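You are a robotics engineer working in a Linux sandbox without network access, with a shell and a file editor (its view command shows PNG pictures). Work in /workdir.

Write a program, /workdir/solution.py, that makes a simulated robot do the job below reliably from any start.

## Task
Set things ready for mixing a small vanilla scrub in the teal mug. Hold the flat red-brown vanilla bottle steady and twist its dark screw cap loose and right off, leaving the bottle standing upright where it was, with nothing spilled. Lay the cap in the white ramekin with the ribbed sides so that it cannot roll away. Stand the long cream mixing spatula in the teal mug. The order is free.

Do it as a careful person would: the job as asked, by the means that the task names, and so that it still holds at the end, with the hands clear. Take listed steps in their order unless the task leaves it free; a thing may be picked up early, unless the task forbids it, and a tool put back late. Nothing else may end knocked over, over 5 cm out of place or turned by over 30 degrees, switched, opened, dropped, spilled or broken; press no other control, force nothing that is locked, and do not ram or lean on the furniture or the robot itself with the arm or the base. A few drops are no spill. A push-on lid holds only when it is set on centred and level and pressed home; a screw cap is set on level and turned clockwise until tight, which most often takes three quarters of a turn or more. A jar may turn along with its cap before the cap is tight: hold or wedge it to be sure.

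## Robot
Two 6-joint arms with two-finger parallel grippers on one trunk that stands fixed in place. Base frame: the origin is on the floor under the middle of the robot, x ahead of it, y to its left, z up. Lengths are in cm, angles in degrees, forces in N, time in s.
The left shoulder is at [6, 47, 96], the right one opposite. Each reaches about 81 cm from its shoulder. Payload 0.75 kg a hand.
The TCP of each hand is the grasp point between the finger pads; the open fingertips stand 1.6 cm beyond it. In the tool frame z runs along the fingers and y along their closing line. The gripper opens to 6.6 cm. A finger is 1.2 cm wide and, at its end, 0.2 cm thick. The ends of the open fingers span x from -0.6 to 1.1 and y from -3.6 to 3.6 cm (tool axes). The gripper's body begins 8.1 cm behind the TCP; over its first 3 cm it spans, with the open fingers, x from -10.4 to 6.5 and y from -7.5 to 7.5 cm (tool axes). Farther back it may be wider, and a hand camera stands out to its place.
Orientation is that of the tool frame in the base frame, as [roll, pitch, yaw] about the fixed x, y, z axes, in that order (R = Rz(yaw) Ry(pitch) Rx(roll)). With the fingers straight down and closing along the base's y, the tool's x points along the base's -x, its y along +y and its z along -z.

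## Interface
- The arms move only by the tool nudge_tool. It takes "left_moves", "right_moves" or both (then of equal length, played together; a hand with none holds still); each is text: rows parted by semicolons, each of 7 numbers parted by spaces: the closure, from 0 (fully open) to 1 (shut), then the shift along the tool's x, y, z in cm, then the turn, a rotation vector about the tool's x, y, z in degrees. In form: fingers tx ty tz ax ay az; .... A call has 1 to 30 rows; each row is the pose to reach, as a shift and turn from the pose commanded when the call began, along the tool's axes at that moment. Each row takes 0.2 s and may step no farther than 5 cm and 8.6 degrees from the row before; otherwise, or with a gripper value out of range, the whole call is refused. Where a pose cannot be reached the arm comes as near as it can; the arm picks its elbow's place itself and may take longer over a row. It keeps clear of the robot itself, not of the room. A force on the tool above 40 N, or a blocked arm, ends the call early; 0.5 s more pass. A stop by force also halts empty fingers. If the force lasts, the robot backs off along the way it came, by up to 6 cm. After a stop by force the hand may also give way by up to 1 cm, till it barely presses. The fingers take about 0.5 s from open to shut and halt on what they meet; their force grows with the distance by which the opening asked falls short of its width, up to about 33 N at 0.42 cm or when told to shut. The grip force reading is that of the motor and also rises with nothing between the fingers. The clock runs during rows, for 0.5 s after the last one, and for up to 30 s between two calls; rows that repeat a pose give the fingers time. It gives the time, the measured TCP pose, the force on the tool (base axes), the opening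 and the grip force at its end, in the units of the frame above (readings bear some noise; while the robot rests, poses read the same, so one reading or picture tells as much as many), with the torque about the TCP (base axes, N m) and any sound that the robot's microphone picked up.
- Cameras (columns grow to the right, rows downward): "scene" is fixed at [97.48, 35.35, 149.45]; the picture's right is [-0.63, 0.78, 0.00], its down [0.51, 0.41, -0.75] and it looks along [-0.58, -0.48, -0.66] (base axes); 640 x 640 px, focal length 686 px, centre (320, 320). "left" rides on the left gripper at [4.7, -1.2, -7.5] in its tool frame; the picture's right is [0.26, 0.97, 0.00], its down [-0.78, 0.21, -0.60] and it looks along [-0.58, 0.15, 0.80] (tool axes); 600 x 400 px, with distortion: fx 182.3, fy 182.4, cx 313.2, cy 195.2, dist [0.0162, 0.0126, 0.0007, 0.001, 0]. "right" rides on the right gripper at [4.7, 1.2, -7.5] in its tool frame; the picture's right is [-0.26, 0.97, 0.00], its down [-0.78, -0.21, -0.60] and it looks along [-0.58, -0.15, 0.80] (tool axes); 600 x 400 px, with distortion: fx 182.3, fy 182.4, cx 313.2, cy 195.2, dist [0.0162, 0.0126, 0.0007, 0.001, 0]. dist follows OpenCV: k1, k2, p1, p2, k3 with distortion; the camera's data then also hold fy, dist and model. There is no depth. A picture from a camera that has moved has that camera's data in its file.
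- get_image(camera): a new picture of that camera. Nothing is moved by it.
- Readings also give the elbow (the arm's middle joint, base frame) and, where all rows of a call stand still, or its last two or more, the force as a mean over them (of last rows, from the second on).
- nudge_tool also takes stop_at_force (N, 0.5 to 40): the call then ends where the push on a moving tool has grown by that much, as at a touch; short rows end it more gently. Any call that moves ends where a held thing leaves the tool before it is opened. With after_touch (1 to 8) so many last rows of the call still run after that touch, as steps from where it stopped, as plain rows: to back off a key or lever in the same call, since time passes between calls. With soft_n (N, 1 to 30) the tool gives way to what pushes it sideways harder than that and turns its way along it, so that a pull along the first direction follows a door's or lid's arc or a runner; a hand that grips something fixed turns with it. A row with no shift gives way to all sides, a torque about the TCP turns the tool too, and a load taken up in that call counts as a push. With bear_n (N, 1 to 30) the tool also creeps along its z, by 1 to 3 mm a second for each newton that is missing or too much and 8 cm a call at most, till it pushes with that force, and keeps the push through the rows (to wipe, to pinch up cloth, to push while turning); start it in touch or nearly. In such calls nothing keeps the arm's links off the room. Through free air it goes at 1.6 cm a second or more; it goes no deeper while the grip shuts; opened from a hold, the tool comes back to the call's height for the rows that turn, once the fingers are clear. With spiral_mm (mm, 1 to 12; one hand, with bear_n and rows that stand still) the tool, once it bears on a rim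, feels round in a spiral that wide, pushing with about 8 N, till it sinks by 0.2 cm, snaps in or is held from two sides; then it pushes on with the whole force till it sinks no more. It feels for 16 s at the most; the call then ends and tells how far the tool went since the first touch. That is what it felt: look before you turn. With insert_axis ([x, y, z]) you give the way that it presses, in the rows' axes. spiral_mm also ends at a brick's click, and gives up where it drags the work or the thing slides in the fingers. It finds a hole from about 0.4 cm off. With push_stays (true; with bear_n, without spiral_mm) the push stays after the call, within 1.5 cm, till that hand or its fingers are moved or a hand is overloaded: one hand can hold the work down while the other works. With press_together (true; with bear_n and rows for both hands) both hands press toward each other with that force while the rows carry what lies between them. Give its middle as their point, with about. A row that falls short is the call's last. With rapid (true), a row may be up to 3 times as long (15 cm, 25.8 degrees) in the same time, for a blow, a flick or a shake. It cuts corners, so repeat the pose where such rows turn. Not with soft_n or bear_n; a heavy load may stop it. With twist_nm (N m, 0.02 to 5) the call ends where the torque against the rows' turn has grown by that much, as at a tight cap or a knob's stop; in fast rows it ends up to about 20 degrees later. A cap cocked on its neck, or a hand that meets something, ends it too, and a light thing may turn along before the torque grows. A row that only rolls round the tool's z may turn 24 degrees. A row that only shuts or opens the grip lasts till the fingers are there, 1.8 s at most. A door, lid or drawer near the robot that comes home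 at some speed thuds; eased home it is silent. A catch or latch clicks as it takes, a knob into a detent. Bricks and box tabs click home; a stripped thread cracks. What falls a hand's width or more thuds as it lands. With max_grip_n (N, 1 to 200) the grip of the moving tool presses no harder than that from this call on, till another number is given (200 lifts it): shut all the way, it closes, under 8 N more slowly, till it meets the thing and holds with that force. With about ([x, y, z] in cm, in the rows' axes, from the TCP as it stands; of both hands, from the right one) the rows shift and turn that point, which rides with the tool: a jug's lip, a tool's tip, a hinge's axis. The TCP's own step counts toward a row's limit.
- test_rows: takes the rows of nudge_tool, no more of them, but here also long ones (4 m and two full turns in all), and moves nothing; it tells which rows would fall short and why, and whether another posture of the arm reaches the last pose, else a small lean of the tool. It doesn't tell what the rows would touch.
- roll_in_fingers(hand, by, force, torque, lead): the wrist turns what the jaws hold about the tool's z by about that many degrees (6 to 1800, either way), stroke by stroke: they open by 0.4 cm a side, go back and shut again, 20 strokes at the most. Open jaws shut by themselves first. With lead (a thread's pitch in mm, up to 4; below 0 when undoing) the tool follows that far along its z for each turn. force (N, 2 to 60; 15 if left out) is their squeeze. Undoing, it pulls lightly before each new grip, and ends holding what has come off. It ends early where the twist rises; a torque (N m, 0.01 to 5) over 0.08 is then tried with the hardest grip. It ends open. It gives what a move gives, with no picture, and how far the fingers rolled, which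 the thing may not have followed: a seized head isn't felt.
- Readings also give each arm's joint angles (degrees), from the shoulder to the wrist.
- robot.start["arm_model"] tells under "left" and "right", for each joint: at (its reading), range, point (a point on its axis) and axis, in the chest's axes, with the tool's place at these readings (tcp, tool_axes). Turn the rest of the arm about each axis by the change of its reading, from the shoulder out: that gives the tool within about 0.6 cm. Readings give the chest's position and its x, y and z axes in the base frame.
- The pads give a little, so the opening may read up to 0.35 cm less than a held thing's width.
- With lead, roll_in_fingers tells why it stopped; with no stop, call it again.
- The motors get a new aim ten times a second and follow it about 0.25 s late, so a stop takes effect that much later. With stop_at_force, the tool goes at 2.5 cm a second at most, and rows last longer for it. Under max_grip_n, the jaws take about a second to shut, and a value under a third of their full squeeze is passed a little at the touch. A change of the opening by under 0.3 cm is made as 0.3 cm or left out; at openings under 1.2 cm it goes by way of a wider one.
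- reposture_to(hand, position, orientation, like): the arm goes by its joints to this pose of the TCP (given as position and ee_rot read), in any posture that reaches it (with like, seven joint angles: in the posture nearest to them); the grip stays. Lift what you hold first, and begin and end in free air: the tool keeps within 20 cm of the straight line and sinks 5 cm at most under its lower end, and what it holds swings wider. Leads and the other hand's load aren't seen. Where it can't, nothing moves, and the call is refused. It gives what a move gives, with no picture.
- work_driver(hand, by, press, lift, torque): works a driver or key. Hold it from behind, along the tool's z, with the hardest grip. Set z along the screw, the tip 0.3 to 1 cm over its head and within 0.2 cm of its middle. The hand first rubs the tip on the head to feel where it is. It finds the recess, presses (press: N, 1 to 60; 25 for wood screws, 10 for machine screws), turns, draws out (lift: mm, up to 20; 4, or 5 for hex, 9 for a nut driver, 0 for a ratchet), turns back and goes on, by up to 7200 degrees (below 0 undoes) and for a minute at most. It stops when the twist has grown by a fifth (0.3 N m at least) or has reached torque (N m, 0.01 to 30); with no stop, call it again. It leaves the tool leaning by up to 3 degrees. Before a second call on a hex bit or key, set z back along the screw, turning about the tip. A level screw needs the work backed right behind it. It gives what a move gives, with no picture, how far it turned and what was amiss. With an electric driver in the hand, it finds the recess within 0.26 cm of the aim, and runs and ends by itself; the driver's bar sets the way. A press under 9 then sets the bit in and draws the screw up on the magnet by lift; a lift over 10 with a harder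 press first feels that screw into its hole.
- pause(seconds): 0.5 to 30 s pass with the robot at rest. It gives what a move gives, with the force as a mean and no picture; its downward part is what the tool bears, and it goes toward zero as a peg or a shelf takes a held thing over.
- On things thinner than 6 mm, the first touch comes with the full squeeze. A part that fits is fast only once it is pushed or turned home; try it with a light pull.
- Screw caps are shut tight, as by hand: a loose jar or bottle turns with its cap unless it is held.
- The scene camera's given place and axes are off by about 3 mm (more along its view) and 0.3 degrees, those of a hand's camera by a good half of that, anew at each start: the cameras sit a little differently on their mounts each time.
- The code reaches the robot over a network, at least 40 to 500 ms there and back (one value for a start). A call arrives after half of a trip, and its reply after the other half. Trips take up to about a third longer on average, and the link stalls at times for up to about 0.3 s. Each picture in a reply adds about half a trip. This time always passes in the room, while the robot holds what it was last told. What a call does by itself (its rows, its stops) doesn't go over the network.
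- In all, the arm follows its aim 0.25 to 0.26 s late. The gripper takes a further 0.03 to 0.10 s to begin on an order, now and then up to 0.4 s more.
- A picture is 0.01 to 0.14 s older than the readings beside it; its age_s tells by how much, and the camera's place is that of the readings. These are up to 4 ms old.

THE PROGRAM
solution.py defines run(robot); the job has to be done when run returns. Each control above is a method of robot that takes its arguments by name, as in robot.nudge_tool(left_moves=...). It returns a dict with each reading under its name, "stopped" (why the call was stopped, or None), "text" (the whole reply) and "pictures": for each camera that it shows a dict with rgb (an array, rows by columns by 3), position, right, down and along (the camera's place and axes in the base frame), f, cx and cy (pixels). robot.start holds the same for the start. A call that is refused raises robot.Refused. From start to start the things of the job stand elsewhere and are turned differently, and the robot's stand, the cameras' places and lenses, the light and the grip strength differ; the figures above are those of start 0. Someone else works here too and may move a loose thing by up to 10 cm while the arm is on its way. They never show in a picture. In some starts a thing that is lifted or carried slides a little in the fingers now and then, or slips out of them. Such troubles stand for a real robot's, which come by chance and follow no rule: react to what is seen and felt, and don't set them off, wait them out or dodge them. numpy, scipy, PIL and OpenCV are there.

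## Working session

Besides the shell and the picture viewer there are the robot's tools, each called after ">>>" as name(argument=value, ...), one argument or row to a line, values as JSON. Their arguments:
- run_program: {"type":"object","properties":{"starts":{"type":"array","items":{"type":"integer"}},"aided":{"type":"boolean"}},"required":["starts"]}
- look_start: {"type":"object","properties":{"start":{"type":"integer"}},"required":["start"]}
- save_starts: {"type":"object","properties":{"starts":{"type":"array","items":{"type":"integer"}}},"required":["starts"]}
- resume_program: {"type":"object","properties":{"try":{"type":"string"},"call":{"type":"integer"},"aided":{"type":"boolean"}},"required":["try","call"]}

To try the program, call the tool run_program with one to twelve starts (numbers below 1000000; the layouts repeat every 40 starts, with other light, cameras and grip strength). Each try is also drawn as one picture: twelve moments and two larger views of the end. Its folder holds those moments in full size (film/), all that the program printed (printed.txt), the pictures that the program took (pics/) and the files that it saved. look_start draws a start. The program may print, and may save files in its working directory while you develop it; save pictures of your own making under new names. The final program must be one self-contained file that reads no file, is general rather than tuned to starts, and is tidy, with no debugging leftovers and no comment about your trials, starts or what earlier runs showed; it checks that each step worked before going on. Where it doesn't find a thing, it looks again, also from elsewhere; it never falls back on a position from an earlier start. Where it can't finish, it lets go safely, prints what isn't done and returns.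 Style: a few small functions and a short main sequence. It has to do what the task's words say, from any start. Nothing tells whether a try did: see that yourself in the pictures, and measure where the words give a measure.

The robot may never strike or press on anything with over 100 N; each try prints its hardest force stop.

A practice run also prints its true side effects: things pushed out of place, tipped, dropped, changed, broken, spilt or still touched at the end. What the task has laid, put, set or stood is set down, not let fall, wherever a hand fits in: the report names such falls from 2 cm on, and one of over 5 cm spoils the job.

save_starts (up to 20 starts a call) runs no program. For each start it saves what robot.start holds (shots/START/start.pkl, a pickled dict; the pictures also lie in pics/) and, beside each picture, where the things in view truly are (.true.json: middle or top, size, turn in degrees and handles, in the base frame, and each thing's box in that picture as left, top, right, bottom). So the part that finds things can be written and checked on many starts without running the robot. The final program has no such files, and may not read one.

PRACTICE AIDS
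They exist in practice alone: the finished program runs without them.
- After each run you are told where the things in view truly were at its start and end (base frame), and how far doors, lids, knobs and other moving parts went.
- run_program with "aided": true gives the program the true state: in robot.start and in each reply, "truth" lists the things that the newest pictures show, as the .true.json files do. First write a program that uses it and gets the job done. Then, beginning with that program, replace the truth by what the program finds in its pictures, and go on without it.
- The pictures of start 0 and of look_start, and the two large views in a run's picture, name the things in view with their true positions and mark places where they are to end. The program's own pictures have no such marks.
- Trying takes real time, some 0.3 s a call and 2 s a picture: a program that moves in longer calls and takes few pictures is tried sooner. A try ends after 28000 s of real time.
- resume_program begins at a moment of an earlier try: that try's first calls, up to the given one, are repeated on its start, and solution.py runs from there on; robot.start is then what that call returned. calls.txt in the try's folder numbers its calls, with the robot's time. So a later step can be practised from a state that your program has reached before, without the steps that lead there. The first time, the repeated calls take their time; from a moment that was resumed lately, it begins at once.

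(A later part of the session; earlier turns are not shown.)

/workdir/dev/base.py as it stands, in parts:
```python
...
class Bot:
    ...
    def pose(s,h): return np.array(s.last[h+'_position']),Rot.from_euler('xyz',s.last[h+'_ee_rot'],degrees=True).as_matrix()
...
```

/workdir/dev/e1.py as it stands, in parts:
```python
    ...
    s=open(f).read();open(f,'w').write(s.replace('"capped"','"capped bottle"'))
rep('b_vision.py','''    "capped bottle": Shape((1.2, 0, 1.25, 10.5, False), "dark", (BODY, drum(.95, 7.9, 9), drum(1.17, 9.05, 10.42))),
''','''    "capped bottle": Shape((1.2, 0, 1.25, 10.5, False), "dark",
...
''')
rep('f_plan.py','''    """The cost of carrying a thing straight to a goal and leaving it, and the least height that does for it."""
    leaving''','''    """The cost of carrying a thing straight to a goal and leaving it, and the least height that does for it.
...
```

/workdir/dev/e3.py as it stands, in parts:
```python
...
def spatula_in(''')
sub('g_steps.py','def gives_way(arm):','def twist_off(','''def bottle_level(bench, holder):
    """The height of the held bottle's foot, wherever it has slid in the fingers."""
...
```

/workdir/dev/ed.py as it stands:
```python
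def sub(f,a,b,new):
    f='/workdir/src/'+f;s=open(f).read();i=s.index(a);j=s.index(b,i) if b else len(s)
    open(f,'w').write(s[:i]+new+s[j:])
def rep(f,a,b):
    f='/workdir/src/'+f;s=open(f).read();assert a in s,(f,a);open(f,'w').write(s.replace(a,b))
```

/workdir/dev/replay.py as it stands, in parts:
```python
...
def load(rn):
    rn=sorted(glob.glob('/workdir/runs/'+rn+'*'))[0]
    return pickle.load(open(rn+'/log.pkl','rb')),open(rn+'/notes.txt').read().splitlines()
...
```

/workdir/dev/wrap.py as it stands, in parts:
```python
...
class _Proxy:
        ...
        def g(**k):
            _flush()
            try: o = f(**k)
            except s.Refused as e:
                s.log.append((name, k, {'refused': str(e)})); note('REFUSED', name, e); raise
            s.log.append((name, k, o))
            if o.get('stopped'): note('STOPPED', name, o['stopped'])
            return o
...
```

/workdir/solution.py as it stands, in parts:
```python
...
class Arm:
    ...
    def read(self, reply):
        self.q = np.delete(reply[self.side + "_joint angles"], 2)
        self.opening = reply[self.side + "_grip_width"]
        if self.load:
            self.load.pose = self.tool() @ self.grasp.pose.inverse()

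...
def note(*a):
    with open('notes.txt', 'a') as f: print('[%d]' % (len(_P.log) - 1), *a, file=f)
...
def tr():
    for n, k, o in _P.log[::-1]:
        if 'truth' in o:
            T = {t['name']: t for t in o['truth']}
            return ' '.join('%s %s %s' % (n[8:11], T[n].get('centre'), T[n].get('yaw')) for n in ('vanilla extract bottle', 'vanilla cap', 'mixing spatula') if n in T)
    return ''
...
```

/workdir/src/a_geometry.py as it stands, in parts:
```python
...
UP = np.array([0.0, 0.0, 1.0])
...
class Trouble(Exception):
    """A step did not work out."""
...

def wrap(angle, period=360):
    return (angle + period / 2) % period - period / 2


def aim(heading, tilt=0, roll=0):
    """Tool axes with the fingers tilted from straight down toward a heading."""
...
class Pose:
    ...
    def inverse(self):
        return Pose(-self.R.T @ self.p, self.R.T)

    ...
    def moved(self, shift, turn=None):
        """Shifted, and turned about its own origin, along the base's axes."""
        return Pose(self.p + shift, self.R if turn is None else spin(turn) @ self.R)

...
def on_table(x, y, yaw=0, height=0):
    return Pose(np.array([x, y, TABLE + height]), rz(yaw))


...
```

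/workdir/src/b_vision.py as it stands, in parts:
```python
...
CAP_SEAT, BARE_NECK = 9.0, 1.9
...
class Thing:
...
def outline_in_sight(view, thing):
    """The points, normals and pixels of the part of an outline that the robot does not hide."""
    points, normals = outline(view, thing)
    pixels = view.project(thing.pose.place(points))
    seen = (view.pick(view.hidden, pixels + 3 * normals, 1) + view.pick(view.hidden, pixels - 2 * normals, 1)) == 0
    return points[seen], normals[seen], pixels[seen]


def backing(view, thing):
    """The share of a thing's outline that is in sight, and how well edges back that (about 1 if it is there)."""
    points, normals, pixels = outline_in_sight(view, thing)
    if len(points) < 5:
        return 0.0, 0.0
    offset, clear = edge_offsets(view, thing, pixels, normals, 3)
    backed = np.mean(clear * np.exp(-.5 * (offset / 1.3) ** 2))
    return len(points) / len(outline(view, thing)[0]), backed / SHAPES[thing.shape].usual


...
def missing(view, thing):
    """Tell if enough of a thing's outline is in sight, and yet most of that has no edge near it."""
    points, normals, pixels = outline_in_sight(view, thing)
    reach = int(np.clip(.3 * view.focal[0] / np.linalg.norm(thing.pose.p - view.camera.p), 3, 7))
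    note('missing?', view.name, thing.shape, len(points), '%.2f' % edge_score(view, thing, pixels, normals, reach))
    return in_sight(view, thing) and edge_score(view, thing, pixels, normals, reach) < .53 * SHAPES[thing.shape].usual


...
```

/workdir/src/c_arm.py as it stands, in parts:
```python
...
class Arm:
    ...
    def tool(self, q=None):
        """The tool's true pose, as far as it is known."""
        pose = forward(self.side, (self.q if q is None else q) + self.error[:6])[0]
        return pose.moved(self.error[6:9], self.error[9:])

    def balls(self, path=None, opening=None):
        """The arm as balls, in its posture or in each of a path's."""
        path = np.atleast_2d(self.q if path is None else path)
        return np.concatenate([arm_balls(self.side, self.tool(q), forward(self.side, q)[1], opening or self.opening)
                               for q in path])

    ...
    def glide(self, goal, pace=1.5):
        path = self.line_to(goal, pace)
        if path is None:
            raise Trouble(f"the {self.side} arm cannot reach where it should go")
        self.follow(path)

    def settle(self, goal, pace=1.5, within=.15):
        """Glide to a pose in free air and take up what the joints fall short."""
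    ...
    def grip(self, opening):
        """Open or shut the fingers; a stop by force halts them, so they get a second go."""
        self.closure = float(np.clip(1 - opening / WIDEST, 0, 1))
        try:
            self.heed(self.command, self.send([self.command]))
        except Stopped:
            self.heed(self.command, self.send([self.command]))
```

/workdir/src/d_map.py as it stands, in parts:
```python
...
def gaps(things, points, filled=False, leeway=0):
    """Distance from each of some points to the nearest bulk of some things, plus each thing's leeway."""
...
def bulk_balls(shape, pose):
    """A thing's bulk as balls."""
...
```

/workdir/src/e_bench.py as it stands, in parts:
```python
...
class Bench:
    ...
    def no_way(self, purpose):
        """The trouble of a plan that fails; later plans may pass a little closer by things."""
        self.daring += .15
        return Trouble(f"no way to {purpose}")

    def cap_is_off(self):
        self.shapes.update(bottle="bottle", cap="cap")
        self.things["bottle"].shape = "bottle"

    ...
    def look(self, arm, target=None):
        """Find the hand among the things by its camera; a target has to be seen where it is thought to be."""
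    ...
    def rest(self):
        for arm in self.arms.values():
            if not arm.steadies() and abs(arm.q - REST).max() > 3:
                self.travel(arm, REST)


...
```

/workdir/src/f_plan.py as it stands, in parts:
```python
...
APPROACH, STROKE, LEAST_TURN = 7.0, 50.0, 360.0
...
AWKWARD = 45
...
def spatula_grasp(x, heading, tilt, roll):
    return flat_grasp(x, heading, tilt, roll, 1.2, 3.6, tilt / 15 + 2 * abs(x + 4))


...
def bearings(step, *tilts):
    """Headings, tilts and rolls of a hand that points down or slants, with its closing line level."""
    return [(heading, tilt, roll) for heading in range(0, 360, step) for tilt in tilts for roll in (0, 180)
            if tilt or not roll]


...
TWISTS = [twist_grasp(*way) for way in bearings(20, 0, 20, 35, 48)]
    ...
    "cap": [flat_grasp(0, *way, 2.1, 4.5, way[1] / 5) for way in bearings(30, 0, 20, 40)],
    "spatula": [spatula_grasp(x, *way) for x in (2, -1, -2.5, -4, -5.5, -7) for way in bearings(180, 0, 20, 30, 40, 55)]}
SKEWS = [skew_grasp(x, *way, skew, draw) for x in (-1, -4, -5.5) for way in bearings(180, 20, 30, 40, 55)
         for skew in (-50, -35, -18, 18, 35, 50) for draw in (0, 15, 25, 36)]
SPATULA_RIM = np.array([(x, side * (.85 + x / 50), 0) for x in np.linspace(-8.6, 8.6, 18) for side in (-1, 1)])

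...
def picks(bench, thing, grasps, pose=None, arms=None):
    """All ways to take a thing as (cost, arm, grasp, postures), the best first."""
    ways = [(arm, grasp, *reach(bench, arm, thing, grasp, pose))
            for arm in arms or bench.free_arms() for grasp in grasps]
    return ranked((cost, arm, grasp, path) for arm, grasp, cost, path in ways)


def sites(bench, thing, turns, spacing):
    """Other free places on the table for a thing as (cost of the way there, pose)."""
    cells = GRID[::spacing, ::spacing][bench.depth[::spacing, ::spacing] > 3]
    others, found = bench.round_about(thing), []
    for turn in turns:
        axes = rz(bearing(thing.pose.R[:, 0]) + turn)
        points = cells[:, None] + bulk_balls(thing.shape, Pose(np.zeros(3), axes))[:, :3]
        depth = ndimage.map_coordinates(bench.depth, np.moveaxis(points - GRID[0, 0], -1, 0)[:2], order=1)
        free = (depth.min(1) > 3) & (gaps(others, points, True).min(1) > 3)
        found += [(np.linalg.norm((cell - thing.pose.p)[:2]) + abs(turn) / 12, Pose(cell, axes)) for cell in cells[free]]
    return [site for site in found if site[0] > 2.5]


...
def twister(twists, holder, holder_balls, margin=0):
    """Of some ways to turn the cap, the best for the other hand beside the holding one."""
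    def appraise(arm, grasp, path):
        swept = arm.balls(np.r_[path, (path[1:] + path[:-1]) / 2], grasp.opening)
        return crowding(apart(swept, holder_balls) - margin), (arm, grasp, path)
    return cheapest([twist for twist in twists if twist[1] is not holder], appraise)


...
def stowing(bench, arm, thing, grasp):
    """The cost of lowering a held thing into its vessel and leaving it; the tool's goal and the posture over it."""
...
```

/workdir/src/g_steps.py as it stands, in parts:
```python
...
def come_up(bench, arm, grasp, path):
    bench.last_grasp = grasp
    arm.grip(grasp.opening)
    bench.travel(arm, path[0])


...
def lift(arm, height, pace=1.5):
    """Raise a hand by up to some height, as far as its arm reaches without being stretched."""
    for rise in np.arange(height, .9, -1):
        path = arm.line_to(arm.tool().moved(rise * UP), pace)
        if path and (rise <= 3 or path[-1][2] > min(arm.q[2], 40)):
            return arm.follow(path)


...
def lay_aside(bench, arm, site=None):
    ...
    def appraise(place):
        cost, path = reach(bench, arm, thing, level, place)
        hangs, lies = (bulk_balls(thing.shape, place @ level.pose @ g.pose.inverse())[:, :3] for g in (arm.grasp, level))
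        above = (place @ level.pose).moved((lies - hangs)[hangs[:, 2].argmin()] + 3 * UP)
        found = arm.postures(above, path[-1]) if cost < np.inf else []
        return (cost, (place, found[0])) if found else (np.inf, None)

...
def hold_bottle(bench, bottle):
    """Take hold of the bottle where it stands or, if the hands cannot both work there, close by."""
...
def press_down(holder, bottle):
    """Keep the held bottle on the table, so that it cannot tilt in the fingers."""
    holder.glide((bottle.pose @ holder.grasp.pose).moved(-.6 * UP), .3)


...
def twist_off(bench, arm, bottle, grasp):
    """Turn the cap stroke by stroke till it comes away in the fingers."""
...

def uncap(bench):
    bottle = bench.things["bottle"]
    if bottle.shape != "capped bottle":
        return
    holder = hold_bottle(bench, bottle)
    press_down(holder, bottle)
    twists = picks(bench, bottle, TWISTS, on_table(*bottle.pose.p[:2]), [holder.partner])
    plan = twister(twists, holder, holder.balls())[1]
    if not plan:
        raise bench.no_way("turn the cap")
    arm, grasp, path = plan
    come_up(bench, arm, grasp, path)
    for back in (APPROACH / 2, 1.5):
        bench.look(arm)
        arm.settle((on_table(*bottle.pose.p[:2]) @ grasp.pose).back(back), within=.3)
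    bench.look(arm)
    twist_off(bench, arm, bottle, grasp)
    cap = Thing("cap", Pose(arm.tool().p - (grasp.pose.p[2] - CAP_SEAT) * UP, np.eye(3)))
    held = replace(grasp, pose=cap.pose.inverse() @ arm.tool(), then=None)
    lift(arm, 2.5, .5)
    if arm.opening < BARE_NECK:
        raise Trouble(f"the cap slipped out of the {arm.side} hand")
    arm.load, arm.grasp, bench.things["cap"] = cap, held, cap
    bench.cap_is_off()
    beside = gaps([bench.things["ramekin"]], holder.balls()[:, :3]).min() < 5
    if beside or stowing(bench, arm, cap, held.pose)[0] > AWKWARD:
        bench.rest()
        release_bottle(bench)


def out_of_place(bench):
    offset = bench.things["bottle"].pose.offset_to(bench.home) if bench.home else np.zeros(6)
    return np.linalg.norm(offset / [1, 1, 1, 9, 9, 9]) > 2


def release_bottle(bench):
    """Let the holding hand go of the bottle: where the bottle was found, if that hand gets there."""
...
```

```bash
cd /workdir && grep -n -B6 -A8 "STOPPED" runs/031_start95/notes.txt | cut -c1-220; echo ------; grep -n -B8 -A25 "STOPPED" runs/031_start94/notes.txt | grep -v "look \|swing\|missing" | cut -c1-220; for r in runs/031_*; do echo $r $(grep -c unsettled $r/notes.txt) $(grep pull $r/notes.txt | cut -d' ' -f2-5) $(grep cpu $r/notes.txt); done
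```

```text
111-[147] missing? left spatula 34 1.00
112-[149] look left [-0.12 -0.02  0.21  1.08 -0.27  1.11  0.62  0.49 -0.19 -0.59  1.13 -0.56] [47.67  8.92 76.  ]
113-[149] missing? left spatula 39 1.00
114-[150] touch 0.6 -0.4546720705730678 [-13.6, 10.2, 7.3]
115-[151] touch 1 -0.444322499995252 [7.5, 0.0, 16.5]
116-[151] at [ 0.09 -0.07 -0.44 -0.27 -0.13 -0.18]
117:[152] STOPPED nudge_tool stopped in row 1 (left hand): the force on the tool passed its limit at 46 N (the readings are from after the stop); the commanded pose is now the measured one
118-[153] took spatula 1.22 [ 0.01 -0.05 -0.44 -0.27  0.06  0.05] ext [52.7, 3.6, 81.1] -29.0 cap [37.7, 12.1, 77.5] 39.0 pat [47.3, 8.6, 76.3] -109.0
119-[157] hanging [0. 0.] 0.00 [1601. 4307.  -40.] [1601. 4307.  -40.]
120-[157] put_in 6.0 inf None
121-[160] swing left [ 0.06  0.35 -0.58  0.51  0.19 -0.42]
122-[163] hanging [-6.  0.] 0.15 [ 603. 4905.  244.] [ 928. 5149.  186.]
123-[164] check mug 0.86 1.49 [0.07 0.1  0.  ]
124-[164] check bottle 1.00 1.03 [0.19 0.27 0.  ]
125-[164] check ramekin 1.00 1.08 [0.22 0.08 0.  ]
------
114-[151] touch 0.6 -0.21695962757495124 [-22.6, -20.5, 7.2]
115-[151] at [ 0.17  0.17 -0.22  0.25 -0.45  0.21]
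116-[152] took spatula 1.33 [ 0.13  0.23 -0.2   0.36 -0.24  0.23] ext [42.3, 4.7, 81.1] -102.0 cap [32.9, 13.7, 77.5] -79.0 pat [49.1, 8.8, 76.3] 91.0
117:[153] STOPPED nudge_tool stopped in row 11 (right hand): the held thing left the tool; the commanded pose is now the measured one
118-[153] TROUBLE the right arm was stopped: stopped in row 11 (right hand): the held thing left the tool; the commanded pose is now the measured one
119-[157] let_go [0.02 0.83 1.62 2.44 3.26]
121-[162] find mug 1 0.9486691269103688 [ 57.48 -11.78  76.  ]
122-[162] find bottle 1 1.0329618326417471 [41.7   5.43 76.  ]
123-[162] find ramekin 1 1.070359858637728 [32.2  13.57 76.  ]
124-[162] find spatula 1 1.0616757259778422 [51.27  5.68 76.  ]
139-[186] doubtful []
140-[186] plan_stowing 25.4 spatula ('right', np.float64(-5.0), np.float64(30.0), None, None)
142-[191] check mug 0.93 0.94 [ 0.04 -0.09  0.  ]
runs/031_start102 0 pull 1.54 level 75.73 [239] cpu 76
runs/031_start129 0 pull 1.33 level 75.55 [206] cpu 72
runs/031_start90 0 pull 1.16 level 75.88 [197] cpu 71
runs/031_start91 0 pull 1.35 level 75.58 [198] cpu 60
runs/031_start93 0 pull 1.35 level 76.02 [230] cpu 43
runs/031_start94 0 pull 1.33 level 75.64 [228] cpu 50
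runs/031_start95 0 pull 1.14 level 75.18 [182] cpu 37
runs/031_start96 0 pull 1.28 level 75.97 [200] cpu 31
runs/031_start97 0 pull 1.12 level 75.70 [211] cpu 45
```

View /workdir/runs/031_start129/film.png

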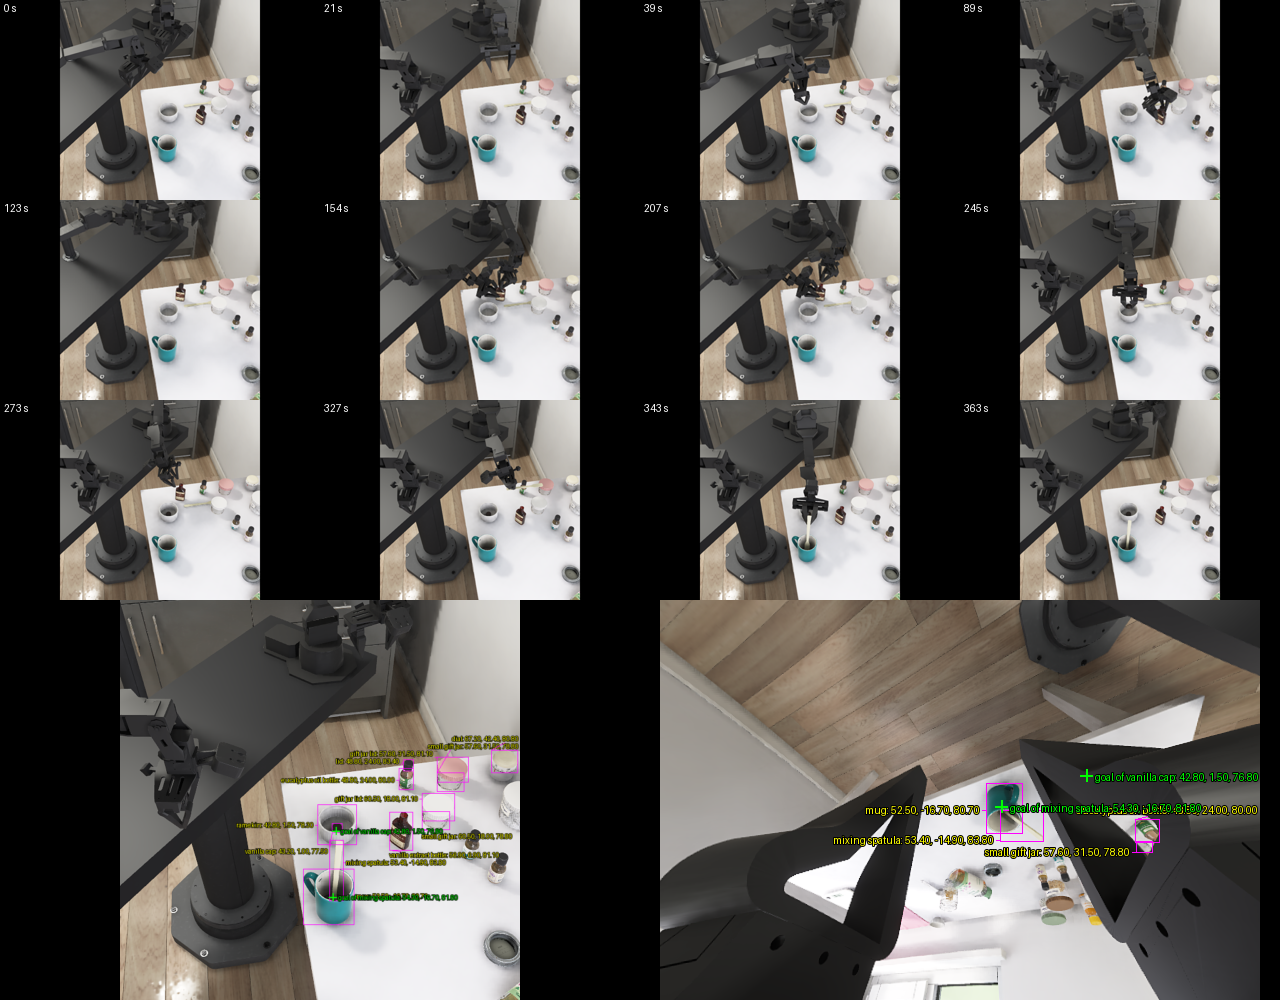

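```bash
cd /workdir && cat > dev/mk.sh <<'E'
#!/bin/bash
# mk.sh [final | extra files...]
cd /workdir
python - "$@" <<'P'
import sys,glob,re
parts=[open(f).read().rstrip('\n') for f in sorted(glob.glob('src/[a-y]_*.py'))]
if sys.argv[1:]!=['final']: parts+=[open(f'dev/{n}.py').read().strip('\n') for n in sys.argv[1:]+['wrap']]
text='\n\n\n'.join(parts)+'\n'
if sys.argv[1:]==['final']:
    text=''.join(l for l in text.splitlines(True) if not re.match(r'\s*(if [^:]*: )?note\(',l))
    assert 'note(' not in text and 'tr()' not in text and '_P.' not in text
open('solution.py','w').write(text)
P
python -m py_compile solution.py && wc -l solution.py
E
cat > dev/lint.py <<'E'
import ast,re,collections,builtins,symtable
src=open('/workdir/solution.py').read();tree=ast.parse(src)
for n,l in enumerate(src.splitlines(),1):
    if len(l)>120: print('long',n,len(l),l.strip()[:60])
loads=collections.Counter(n.id for n in ast.walk(tree) if isinstance(n,ast.Name) and isinstance(n.ctx,ast.Load))
attrs=collections.Counter(n.attr for n in ast.walk(tree) if isinstance(n,ast.Attribute) and isinstance(n.ctx,ast.Load))
top=set()
for n in tree.body:
    if isinstance(n,(ast.FunctionDef,ast.ClassDef)): top.add(n.name)
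    elif isinstance(n,ast.Assign): top|={x.id for t in n.targets for x in ast.walk(t) if isinstance(x,ast.Name)}
    elif isinstance(n,(ast.Import,ast.ImportFrom)): top|={a.asname or a.name for a in n.names}
print('unused top',[t for t in top if not loads[t]])
for c in ast.walk(tree):
    if isinstance(c,ast.ClassDef):
        print(c.name,'unused',[f.name for f in c.body if isinstance(f,ast.FunctionDef) and not attrs[f.name] and not f.name.startswith('__')])
print('attrs never read',{n.attr for n in ast.walk(tree) if isinstance(n,ast.Attribute) and isinstance(n.ctx,ast.Store) and not attrs[n.attr]})
for f in ast.walk(tree):
    if isinstance(f,ast.FunctionDef):
        L={n.id for n in ast.walk(f) if isinstance(n,ast.Name) and isinstance(n.ctx,ast.Load)}
        S={n.id for n in ast.walk(f) if isinstance(n,ast.Name) and isinstance(n.ctx,ast.Store)}|{a.arg for a in f.args.args}
        if S-L-{'_','self'}: print('unused local',f.name,S-L-{'_','self'})
        if f.end_lineno-f.lineno>26: print('big',f.name,f.end_lineno-f.lineno+1)
def walk(t):
    for s in t.get_symbols():
        if s.is_global() and s.is_referenced() and s.get_name() not in top and not hasattr(builtins,s.get_name()): print('undefined',t.get_name(),s.get_name())
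    for c in t.get_children(): walk(c)
walk(symtable.symtable(src,'s','exec'))
E
bash dev/mk.sh final && python dev/lint.py
```

```text
1698 solution.py
long 1070 121 "spatula": [spatula_grasp(x, *way) for x in (2, -1, -2.5, -4
long 1147 121 found += [(np.linalg.norm((cell - thing.pose.p)[:2]) + abs(t
long 1420 121 hangs, lies = (bulk_balls(thing.shape, place @ level.pose @ 
unused top ['wrap']
Trouble unused []
Stopped unused []
Pose unused []
Shape unused []
View unused []
Thing unused []
Arm unused []
Bench unused []
Grasp unused []
attrs never read set()
unused local missing {'points'}
big align 35
big uncap 28
undefined top x
undefined top z
undefined top sides
undefined top y
undefined top heading
undefined top tilt
undefined top height
undefined top way
undefined top skew
undefined top draw
undefined top side
```

```bash
cd /workdir/dev && cat > e2.py <<'E'
from ed import *
rep('a_geometry.py','''def wrap(angle, period=360):
    return (angle + period / 2) % period - period / 2


''','')
rep('b_vision.py','''    points, normals, pixels = outline_in_sight(view, thing)
    reach = int(np.clip(.3''','''    _, normals, pixels = outline_in_sight(view, thing)
    reach = int(np.clip(.3''')
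rep('b_vision.py',"thing.shape, len(points), '%.2f' % edge_score","thing.shape, len(pixels), '%.2f' % edge_score")
rep('f_plan.py','''    "spatula": [spatula_grasp(x, *way) for x in (2, -1, -2.5, -4, -5.5, -7) for way in bearings(180, 0, 20, 30, 40, 55)]}
''','''    "spatula": [spatula_grasp(x, *way) for x in (2, -1, -2.5, -4, -5.5, -7)
                for way in bearings(180, 0, 20, 30, 40, 55)],
}
''')
rep('f_plan.py','''        free = (depth.min(1) > 3) & (gaps(others, points, True).min(1) > 3)
        found += [(np.linalg.norm((cell - thing.pose.p)[:2]) + abs(turn) / 12, Pose(cell, axes)) for cell in cells[free]]
''','''        free = cells[(depth.min(1) > 3) & (gaps(others, points, True).min(1) > 3)]
        found += [(np.linalg.norm((cell - thing.pose.p)[:2]) + abs(turn) / 12, Pose(cell, axes)) for cell in free]
''')
rep('g_steps.py','''        cost, path = reach(bench, arm, thing, level, place)
        hangs, lies = (bulk_balls(thing.shape, place @ level.pose @ g.pose.inverse())[:, :3] for g in (arm.grasp, level))
        above = (place @ level.pose).moved((lies - hangs)[hangs[:, 2].argmin()] + 3 * UP)
''','''        cost, path = reach(bench, arm, thing, level, place)
        at = place @ level.pose
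        hangs, lies = (bulk_balls(thing.shape, at @ grasp.pose.inverse())[:, :3] for grasp in (arm.grasp, level))
        above = at.moved((lies - hangs)[hangs[:, 2].argmin()] + 3 * UP)
''')
sub('g_steps.py','def uncap(bench):','def out_of_place','''def come_to_cap(bench, holder, bottle):
    """Bring the free hand up to the cap of the held bottle; gives its grasp."""
    twists = picks(bench, bottle, TWISTS, on_table(*bottle.pose.p[:2]), [holder.partner])
    plan = twister(twists, holder, holder.balls())[1]
    if not plan:
        raise bench.no_way("turn the cap")
    arm, grasp, path = plan
    come_up(bench, arm, grasp, path)
    for back in (APPROACH / 2, 1.5):
        bench.look(arm)
        arm.settle((on_table(*bottle.pose.p[:2]) @ grasp.pose).back(back), within=.3)
    bench.look(arm)
    return grasp


def lift_cap(bench, arm, grasp):
    """Raise the loose cap clear of the bottle's neck."""
    cap = Thing("cap", Pose(arm.tool().p - (grasp.pose.p[2] - CAP_SEAT) * UP, np.eye(3)))
    held = replace(grasp, pose=cap.pose.inverse() @ arm.tool(), then=None)
    lift(arm, 2.5, .5)
    if arm.opening < BARE_NECK:
        raise Trouble(f"the cap slipped out of the {arm.side} hand")
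    arm.load, arm.grasp, bench.things["cap"] = cap, held, cap
    bench.cap_is_off()


def uncap(bench):
    """Hold the bottle with one hand and take its cap off with the other; the first lets go if it is in the way."""
    bottle = bench.things["bottle"]
    if bottle.shape != "capped bottle":
        return
    holder = hold_bottle(bench, bottle)
    press_down(holder, bottle)
    arm, grasp = holder.partner, come_to_cap(bench, holder, bottle)
    twist_off(bench, arm, bottle, grasp)
    lift_cap(bench, arm, grasp)
    beside = gaps([bench.things["ramekin"]], holder.balls()[:, :3]).min() < 5
    if beside or stowing(bench, arm, arm.load, arm.grasp.pose)[0] > AWKWARD:
        bench.rest()
        release_bottle(bench)


''')
E
python e2.py; grep -n "wrap(" *.py | head -5
cat > dropcap.py <<'E'
_stow = stow
_dropped = []
def stow(bench, arm, at, over):
    if arm.load.shape == "cap" and not _dropped:
        _dropped.append(1)
        lift(arm, 3)
        goal = arm.tool().moved((bench.things["ramekin"].pose.p - arm.tool().p) * [.4, .4, 0])
        with contextlib.suppress(Trouble): arm.glide(goal)
        arm.grip(3.5); arm.grip(0)
        note('DROPPED', tr())
    return _stow(bench, arm, at, over)
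E
cd .. && bash dev/mk.sh final && python dev/lint.py | grep -v "undefined top\|unused \[\]"; bash dev/mk.sh dropcap
```

```text
e2.py:2:rep('a_geometry.py','''def wrap(angle, period=360):
sv.py:29:    return {n:(np.linalg.norm((t.pose.p-D[n].pose.p)[:2]),wrap(bearing(t.pose.R[:,0])-bearing(D[n].pose.R[:,0]),{'spatula':360,'bottle':180}.get(n,1e-9))) for n,t in b.things.items() if n in D}
1709 solution.py
unused top []
attrs never read set()
big align 35
1814 solution.py
```

>>> run_program(
  starts=[98,100,110,113],
  aided=true,
)

```text
start 98: the program ran to its end; ended at 487 s after 293 calls; force stops 0; side effects: vanilla/cap on the floor; vanilla/cap was dropped, not set down; picture: runs/032_start98/film.png
truly, at the start (base frame, cm): vanilla extract bottle middle [36.8, 0.8, 81.1], turned 8.0 degrees; vanilla cap middle [36.8, 0.8, 85.8], turned 8.0 degrees; table ramekin top [30.4, 9.1, 76.8], turned -11.0 degrees; mixing spatula middle [42.6, 19.5, 76.2], turned 137.0 degrees; mug middle [58.3, -1.8, 80.7], turned 155.0 degrees; lid middle [48.8, 24.1, 83.4], turned -25.0 degrees; ramekin middle [30.4, 9.1, 78.3], turned -11.0 degrees; eucalyptus oil bottle middle [48.8, 24.1, 80.0], turned -25.0 degrees; gift jar lid middle [57.6, 31.5, 81.1], turned -5.0 degrees; gift jar lid middle [60.5, 18.1, 81.1], turned -45.0 degrees; small gift jar middle [57.6, 31.5, 78.8], turned -5.0 degrees; small gift jar middle [60.5, 18.1, 78.8], turned -45.0 degrees
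truly, at the end (base frame, cm): 
truly, parts that move: dial turns from 0 (shut) to 355 (open) degrees: 0 at the start, 0 to 0 on the way, 0 at the end
Trouble: the cap slipped out of the left hand
Trouble: cannot find the cap
Trouble: cannot find the cap
Trouble: cannot find the cap
Trouble: cannot find the cap
Trouble: cannot find the cap
Trouble: cannot find the cap
Trouble: cannot find the cap
Not done: the spatula is not in the mug; the cap is not in the ramekin

start 100: the program ran to its end; ended at 293 s after 212 calls; force stops 1, the hardest at 57 N; side effects: spatula is still touched; picture: runs/032_start100/film.png
truly, at the start (base frame, cm): vanilla extract bottle middle [48.4, 12.6, 81.1], turned -102.0 degrees; vanilla cap middle [48.4, 12.6, 85.8], turned -102.0 degrees; table ramekin top [33.3, 18.8, 76.8], turned -8.0 degrees; mixing spatula middle [42.8, 31.2, 76.2], turned -77.0 degrees; mug middle [63.8, 12.5, 80.7], turned 116.0 degrees; ramekin middle [33.3, 18.8, 78.3], turned -8.0 degrees; lid middle [48.8, 38.2, 83.4], turned -25.0 degrees; eucalyptus oil bottle middle [48.8, 38.2, 80.0], turned -25.0 degrees
truly, at the end (base frame, cm): vanilla extract bottle middle [48.5, 12.8, 81.1], turned -103.0 degrees; vanilla cap middle [33.3, 18.4, 77.5], turned 25.0 degrees; mixing spatula middle [45.3, 15.4, 113.8], turned 11.0 degrees; mug middle [63.8, 12.5, 80.7], turned 116.0 degrees; ramekin middle [33.3, 18.8, 78.3], turned -8.0 degrees; lid middle [48.8, 38.2, 83.4], turned -25.0 degrees; gift jar lid middle [60.4, 32.2, 81.1], turned -45.0 degrees; eucalyptus oil bottle middle [48.8, 38.2, 80.0], turned -25.0 degrees
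Trouble: the cap slipped out of the left hand
Trouble: the left arm cannot reach where it should go
Trouble: row 1 steps farther than a row can; nothing moved
Trouble: row 1 steps farther than a row can; nothing moved
Trouble: row 1 steps farther than a row can; nothing moved
Trouble: row 1 steps farther than a row can; nothing moved
Trouble: row 1 steps farther than a row can; nothing moved
Trouble: row 1 steps farther than a row can; nothing moved
Not done: the spatula is not in the mug

start 110: the program ran to its end; ended at 716 s after 314 calls; force stops 0; side effects: vanilla/cap was dropped, not set down; picture: runs/032_start110/film.png
truly, at the start (base frame, cm): vanilla extract bottle middle [33.6, 4.6, 81.1], turned 43.0 degrees; vanilla cap middle [33.6, 4.6, 85.8], turned 43.0 degrees; table ramekin top [24.7, 9.0, 76.8], turned 92.0 degrees; mixing spatula middle [42.3, 0.9, 76.2], turned 97.0 degrees; mug middle [31.7, -8.7, 80.7], turned -103.0 degrees; lid middle [51.5, 12.5, 83.4], turned -70.0 degrees; ramekin middle [24.7, 9.0, 78.3], turned 92.0 degrees; eucalyptus oil bottle middle [51.5, 12.5, 80.0], turned -70.0 degrees; lid middle [60.0, -11.5, 83.4], turned -105.0 degrees; gift jar lid middle [55.5, 0.0, 81.1], turned -90.0 degrees; tea tree oil bottle middle [60.0, -11.5, 80.0], turned -105.0 degrees; small gift jar middle [55.5, 0.0, 78.8], turned -90.0 degrees; lid middle [63.5, -18.5, 83.4], turned -80.0 degrees; gift jar lid middle [63.0, 11.5, 81.1], turned -50.0 degrees; lavender oil bottle middle [63.5, -18.5, 80.0], turned -80.0 degrees; small gift jar middle [63.0, 11.5, 78.8], turned -50.0 degrees
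truly, at the end (base frame, cm): vanilla extract bottle middle [33.6, 4.3, 81.1], turned 44.0 degrees; vanilla cap middle [28.7, -11.4, 77.2], turned 142.0 degrees; table ramekin top [24.7, 9.0, 76.8], turned 92.0 degrees; mixing spatula middle [42.3, 0.9, 76.2], turned 97.0 degrees; mug middle [31.7, -8.7, 80.7], turned -103.0 degrees; lid middle [51.5, 12.5, 83.4], turned -70.0 degrees; ramekin middle [24.7, 9.0, 78.3], turned 92.0 degrees; eucalyptus oil bottle middle [51.5, 12.5, 80.0], turned -70.0 degrees; metal screw band middle [58.5, -35.1, 76.8], turned -60.0 degrees; flat metal lid middle [58.5, -35.2, 76.1], turned -76.0 degrees; lid middle [63.5, -18.5, 83.4], turned -80.0 degrees; lid middle [60.0, -11.5, 83.4], turned -105.0 degrees; honey bottle middle [61.6, -45.9, 78.8], turned -66.0 degrees; lavender oil bottle middle [63.5, -18.5, 80.0], turned -80.0 degrees; tea tree oil bottle middle [60.0, -11.5, 80.0], turned -105.0 degrees; gift jar lid middle [63.0, 11.5, 81.1], turned -50.0 degrees
truly, parts that move: dial turns from 0 (shut) to 355 (open) degrees: 0 at the start, 0 to 0 on the way, 0 at the end; honey flip lid turns from 0 (shut) to 165 (open) degrees: 0 at the start, 0 to 0 on the way, 0 at the end
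Trouble: the cap slipped out of the right hand
Trouble: the cap is no longer where it was
Trouble: no way to bring the cap to the ramekin
Trouble: cannot find the cap
Trouble: cannot find the cap
Trouble: no way to bring the cap to the ramekin
Trouble: cannot find the cap
Trouble: cannot find the cap
Not done: the spatula is not in the mug; the cap is not in the ramekin

start 113: the program ran to its end; ended at 438 s after 305 calls; force stops 0; side effects: vanilla/cap on the floor; vanilla/cap was dropped, not set down; picture: runs/032_start113/film.png
truly, at the start (base frame, cm): vanilla extract bottle middle [46.0, 16.0, 81.1], turned 71.0 degrees; vanilla cap middle [46.0, 16.0, 85.8], turned 71.0 degrees; table ramekin top [32.7, 1.5, 76.8], turned 50.0 degrees; mixing spatula middle [56.5, 8.4, 76.2], turned -43.0 degrees; mug middle [53.0, -11.8, 80.7], turned 154.0 degrees; lid middle [48.8, 24.0, 83.4], turned -25.0 degrees; eucalyptus oil bottle middle [48.8, 24.0, 80.0], turned -25.0 degrees; ramekin middle [32.7, 1.5, 78.3], turned 50.0 degrees; gift jar lid middle [57.6, 31.5, 81.1], turned -5.0 degrees; gift jar lid middle [60.5, 18.0, 81.1], turned -45.0 degrees; small gift jar middle [57.6, 31.5, 78.8], turned -5.0 degrees; small gift jar middle [60.5, 18.0, 78.8], turned -45.0 degrees; lid middle [71.8, 13.1, 83.4], turned -60.0 degrees; tea tree oil bottle middle [71.8, 13.1, 80.0], turned -60.0 degrees; dial middle [67.2, 42.4, 80.8], turned to 0.0 degrees (shut 0.0, open 355.0)
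truly, at the end (base frame, cm): vanilla extract bottle middle [46.0, 16.1, 81.1], turned 70.0 degrees; table ramekin top [32.7, 1.5, 76.8], turned 50.0 degrees; mixing spatula middle [56.5, 8.4, 76.2], turned -43.0 degrees; mug middle [53.0, -11.8, 80.7], turned 154.0 degrees; lid middle [48.8, 24.0, 83.4], turned -25.0 degrees; eucalyptus oil bottle middle [48.8, 24.0, 80.0], turned -25.0 degrees; gift jar lid middle [57.6, 31.5, 81.1], turned -5.0 degrees; small gift jar middle [57.6, 31.5, 78.8], turned -5.0 degrees; gift jar lid middle [60.5, 18.0, 81.1], turned -45.0 degrees; ramekin middle [32.7, 1.5, 78.3], turned 50.0 degrees; small gift jar middle [60.5, 18.0, 78.8], turned -45.0 degrees
truly, parts that move: dial turns from 0 (shut) to 355 (open) degrees: 0 at the start, 0 to 0 on the way, 0 at the end
Trouble: the cap slipped out of the left hand
Trouble: cannot find the cap
Trouble: cannot find the cap
Trouble: cannot find the cap
Trouble: cannot find the cap
Trouble: cannot find the cap
Trouble: cannot find the cap
Trouble: cannot find the cap
Not done: the spatula is not in the mug; the cap is not in the ramekin
```

```bash
cd /workdir && grep -v "missing\|check " runs/032_start100/notes.txt | sed -n '/DROPPED/,$p' | cut -c1-250 | head -90; cat dev/lg.py
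```

```text
[89] DROPPED ext [48.6, 12.7, 81.1] -103.0 cap [42.7, 15.3, 76.7] -68.0 pat [42.8, 31.2, 76.2] -77.0
[91] swing left [ 0.16 -0.16  0.16 -0.11 -0.35  0.32]
[91] TROUBLE the cap slipped out of the left hand
[94] let_go [0.05 0.85 1.64 2.48 3.32]
[98] let_go [ 2.71  8.94  6.23  6.86 11.52]
[102] swing left [-0.1 -0.5  0.2  0.1  0.  -0.4]
[104] swing right [ 0.  -1.1 -0.1  0.   0.   0. ]
[105] find mug 1 1.1357546776153589 [65.07 11.13 76.  ]
[105] find bottle 1 1.0556173647417757 [49.22 13.17 76.  ]
[105] find ramekin 1 1.047513786615637 [34.08 19.22 76.  ]
[105] find spatula 1 1.0804565911401243 [43.52 31.62 76.  ]
[105] find cap 1 0.3589474477515551 [45.51 46.11 76.  ]
[107] swing left [-0.01 -0.08 -0.13 -0.01  0.26  0.12]
[108] look left [ 0.58  0.51 -0.23 -2.25  1.85 -0.18  0.96  0.06  0.01  0.05 -0.31  0.59] None
[110] swing left [ 0.12  0.05  0.01 -0.03 -0.11 -0.21]
[111] look left [ 0.65  0.51 -0.24 -2.15  1.83 -0.1   1.03  0.13  0.05 -0.   -0.52  0.61] None
[113] swing left [ 0.06  0.21 -0.17  0.05  0.02  0.13]
[114] look left [ 0.79  0.49 -0.29 -2.1   1.79  0.12  1.05  0.34  0.02 -0.11 -0.14  0.42] None
[117] swing left [ 0.  -0.9  0.2 -0.1 -0.3 -0.1]
[119] swing right [-0.08  0.28 -0.72 -0.01  0.5  -0.4 ]
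[120] look right [-0.46  0.3  -0.6  -0.48  2.16  0.48  0.82  0.53 -0.09 -0.11  0.3   0.05] None
[122] swing right [ 0.04 -0.29  0.58 -0.09 -0.93  0.16]
[123] look right [-0.44  0.3  -0.6  -0.48  2.12  0.48  0.88  0.58  0.   -0.02  0.33  0.17] None
[125] swing right [-0.02 -0.58 -0.43  0.1   0.13 -0.27]
[126] look right [-0.46  0.33 -0.61 -0.51  2.15  0.48  0.83  0.63  0.04 -0.17  0.44  0.07] None
[129] swing right [ 0.  -0.9  0.4 -0.1 -0.1  0.2]
[129] doubtful []
[129] find cap 9 1.0060448613631374 [43.35 15.6  76.  ]
[129] plan_stowing 22.7 cap ('left', np.float64(0.0), np.float64(0.0), None, None)
[132] swing left [-0.04 -0.14  0.16 -0.01 -0.2  -0.08]
[134] look left [ 0.78  0.47 -0.26 -2.09  1.75  0.05  1.04  0.38  0.04 -0.4  -0.08  0.52] [43.31 15.62 76.  ]
[136] look left [ 0.77  0.47 -0.26 -2.08  1.77  0.04  1.03  0.34  0.05 -0.26  0.05  0.53] [43.27 15.6  76.  ]
[138] look left [ 0.77  0.5  -0.29 -2.08  1.79  0.04  1.01  0.37 -0.02 -0.3   0.04  0.51] [43.25 15.62 76.  ]
[139] touch 0.6 -0.18374992431739656 [0.7, -0.1, 12.6]
[139] at [ 0.02 -0.12 -0.18 -0.19 -0.19 -0.13]
[140] took cap 2.24 [ 0.09  0.01 -0.23 -0.07 -0.3  -0.05] ext [48.5, 12.8, 81.1] -103.0 cap [42.7, 15.1, 76.8] -68.0 pat [42.8, 31.2, 76.2] -77.0
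[141] put_in 11.5 inf None
[143] swing left [-0.02 -0.56  0.22 -0.09 -0.35 -0.11]
[145] look left [ 0.63  0.66 -0.5  -2.02  1.83 -0.03  0.99  0.17 -0.02 -0.35 -0.01  0.5 ] None
[149] look left [ 0.62  0.67 -0.51 -2.01  1.85 -0.03  0.99  0.16 -0.01 -0.23  0.    0.59] None
[152] look left [ 0.61  0.68 -0.52 -2.01  1.86 -0.03  0.96  0.19 -0.04 -0.17 -0.02  0.56] None
[153] stow [-0.07 -0.16 -0.05 -0.13  0.11 -0.02] ext [48.5, 12.8, 81.1] -103.0 cap [33.2, 18.5, 78.4] 25.0 pat [42.8, 31.2, 76.2] -77.0
[155] let_go [1.58 2.96 3.45 4.46 7.8 ]
[158] look left [ 0.61  0.68 -0.48 -2.    1.82 -0.03  0.97  0.13 -0.05 -0.17 -0.22  0.64] None
[160] swing left [ 0.1 -0.4  0.1  0.   0.1  0. ]
[161] cap_in left 0.12040678
[161] plan_stowing 8.3 spatula ('left', np.float64(-7.0), np.float64(40.0), None, None)
[164] swing left [ 0.01  0.02 -0.43 -0.22  0.11  0.12]
[166] look left [ 0.76  0.73 -0.36 -1.94  2.09  0.41  1.32  0.04  0.11 -0.8   0.07  1.  ] [43.57 31.21 76.  ]
[168] look left [ 0.84  0.69 -0.26 -2.07  1.97  0.54  1.38  0.01 -0.03 -0.7   0.36  1.07] [43.57 31.23 76.  ]
[172] look left [ 0.86  0.7  -0.27 -2.11  1.98  0.58  1.38 -0.   -0.13 -0.74  0.43  1.09] [43.58 31.26 76.  ]
[173] touch 0.6 -0.526655246746131 [-12.7, 3.4, 12.1]
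[174] touch 1 -0.5053602204301342 [-18.6, 6.1, 26.4]
[174] at [ 0.14  0.1  -0.51 -0.11 -0.33  0.01]
[175] STOPPED nudge_tool stopped in row 1 (left hand): the force on the tool passed its limit at 57 N (the readings are from after the stop); the commanded pose is now the measured one
[176] took spatula 1.22 [-0.   -0.1  -0.47 -0.51 -0.18 -1.04] ext [48.5, 12.8, 81.1] -103.0 cap [33.3, 18.4, 77.5] 25.0 pat [42.7, 31.0, 76.3] -78.0
[180] hanging [0. 0.] 0.00 [1059. 4306.  159.] [1059. 4306.  159.]
[180] put_in 0.1 inf None
[183] REFUSED reposture_to it found no way there; nothing moved
[183] swing left [-10.07 -33.6   18.34  80.53  44.65 -21.63]
[186] hanging [0. 0.] 0.00 [   0. 3763.    0.] [   0. 3763.    0.]
[188] look left [ 0.86  0.7  -0.27 -2.11  1.98  0.58  1.38 -0.   -0.13 -0.74  0.43  1.09] None
[188] TROUBLE the left arm cannot reach where it should go
[191] REFUSED nudge_tool row 1 steps farther than a row can; nothing moved
[191] TROUBLE row 1 steps farther than a row can; nothing moved
[194] REFUSED nudge_tool row 1 steps farther than a row can; nothing moved
[194] TROUBLE row 1 steps farther than a row can; nothing moved
[197] REFUSED nudge_tool row 1 steps farther than a row can; nothing moved
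[197] TROUBLE row 1 steps farther than a row can; nothing moved
[200] REFUSED nudge_tool row 1 steps farther than a row can; nothing moved
[200] TROUBLE row 1 steps farther than a row can; nothing moved
[203] REFUSED nudge_tool row 1 steps farther than a row can; nothing moved
[203] TROUBLE row 1 steps farther than a row can; nothing moved
[206] REFUSED nudge_tool row 1 steps farther than a row can; nothing moved
[206] TROUBLE row 1 steps farther than a row can; nothing moved
[211] REFUSED reposture_to it found no way there; nothing moved
[211] swing left [ 37.34 -24.65 -38.51  28.6   63.61  62.81]
[212] REFUSED nudge_tool row 8 steps farther than a row can; nothing moved
[212] cpu 28
import sys,glob,pickle,numpy as np
rn=sorted(glob.glob('/workdir/runs/'+sys.argv[1]+'*'))[0];L=pickle.load(open(rn+'/log.pkl','rb'))
a,b=map(int,sys.argv[2].split('-'))
for k in range(a,min(b+1,len(L))):
    n,kw,o=L[k]
    if n=='get_image' or 'refused' in o: print(k,n,kw.get('camera'),o.get('refused',''));continue
    print(k,n[:6],*[x[0] for x in kw if x.endswith('moves')],'t%.0f'%o['time'],*['| %s %s q%s w%.2f'%(h[0],np.round(o[h+'_position'],1).tolist(),np.round(o[h+'_joint angles'])[[0,1,3,4,5,6]].astype(int).tolist(),o[h+'_grip_width']) for h in (sys.argv[3:] or ['left','right'])],o['stopped'] or '')
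```

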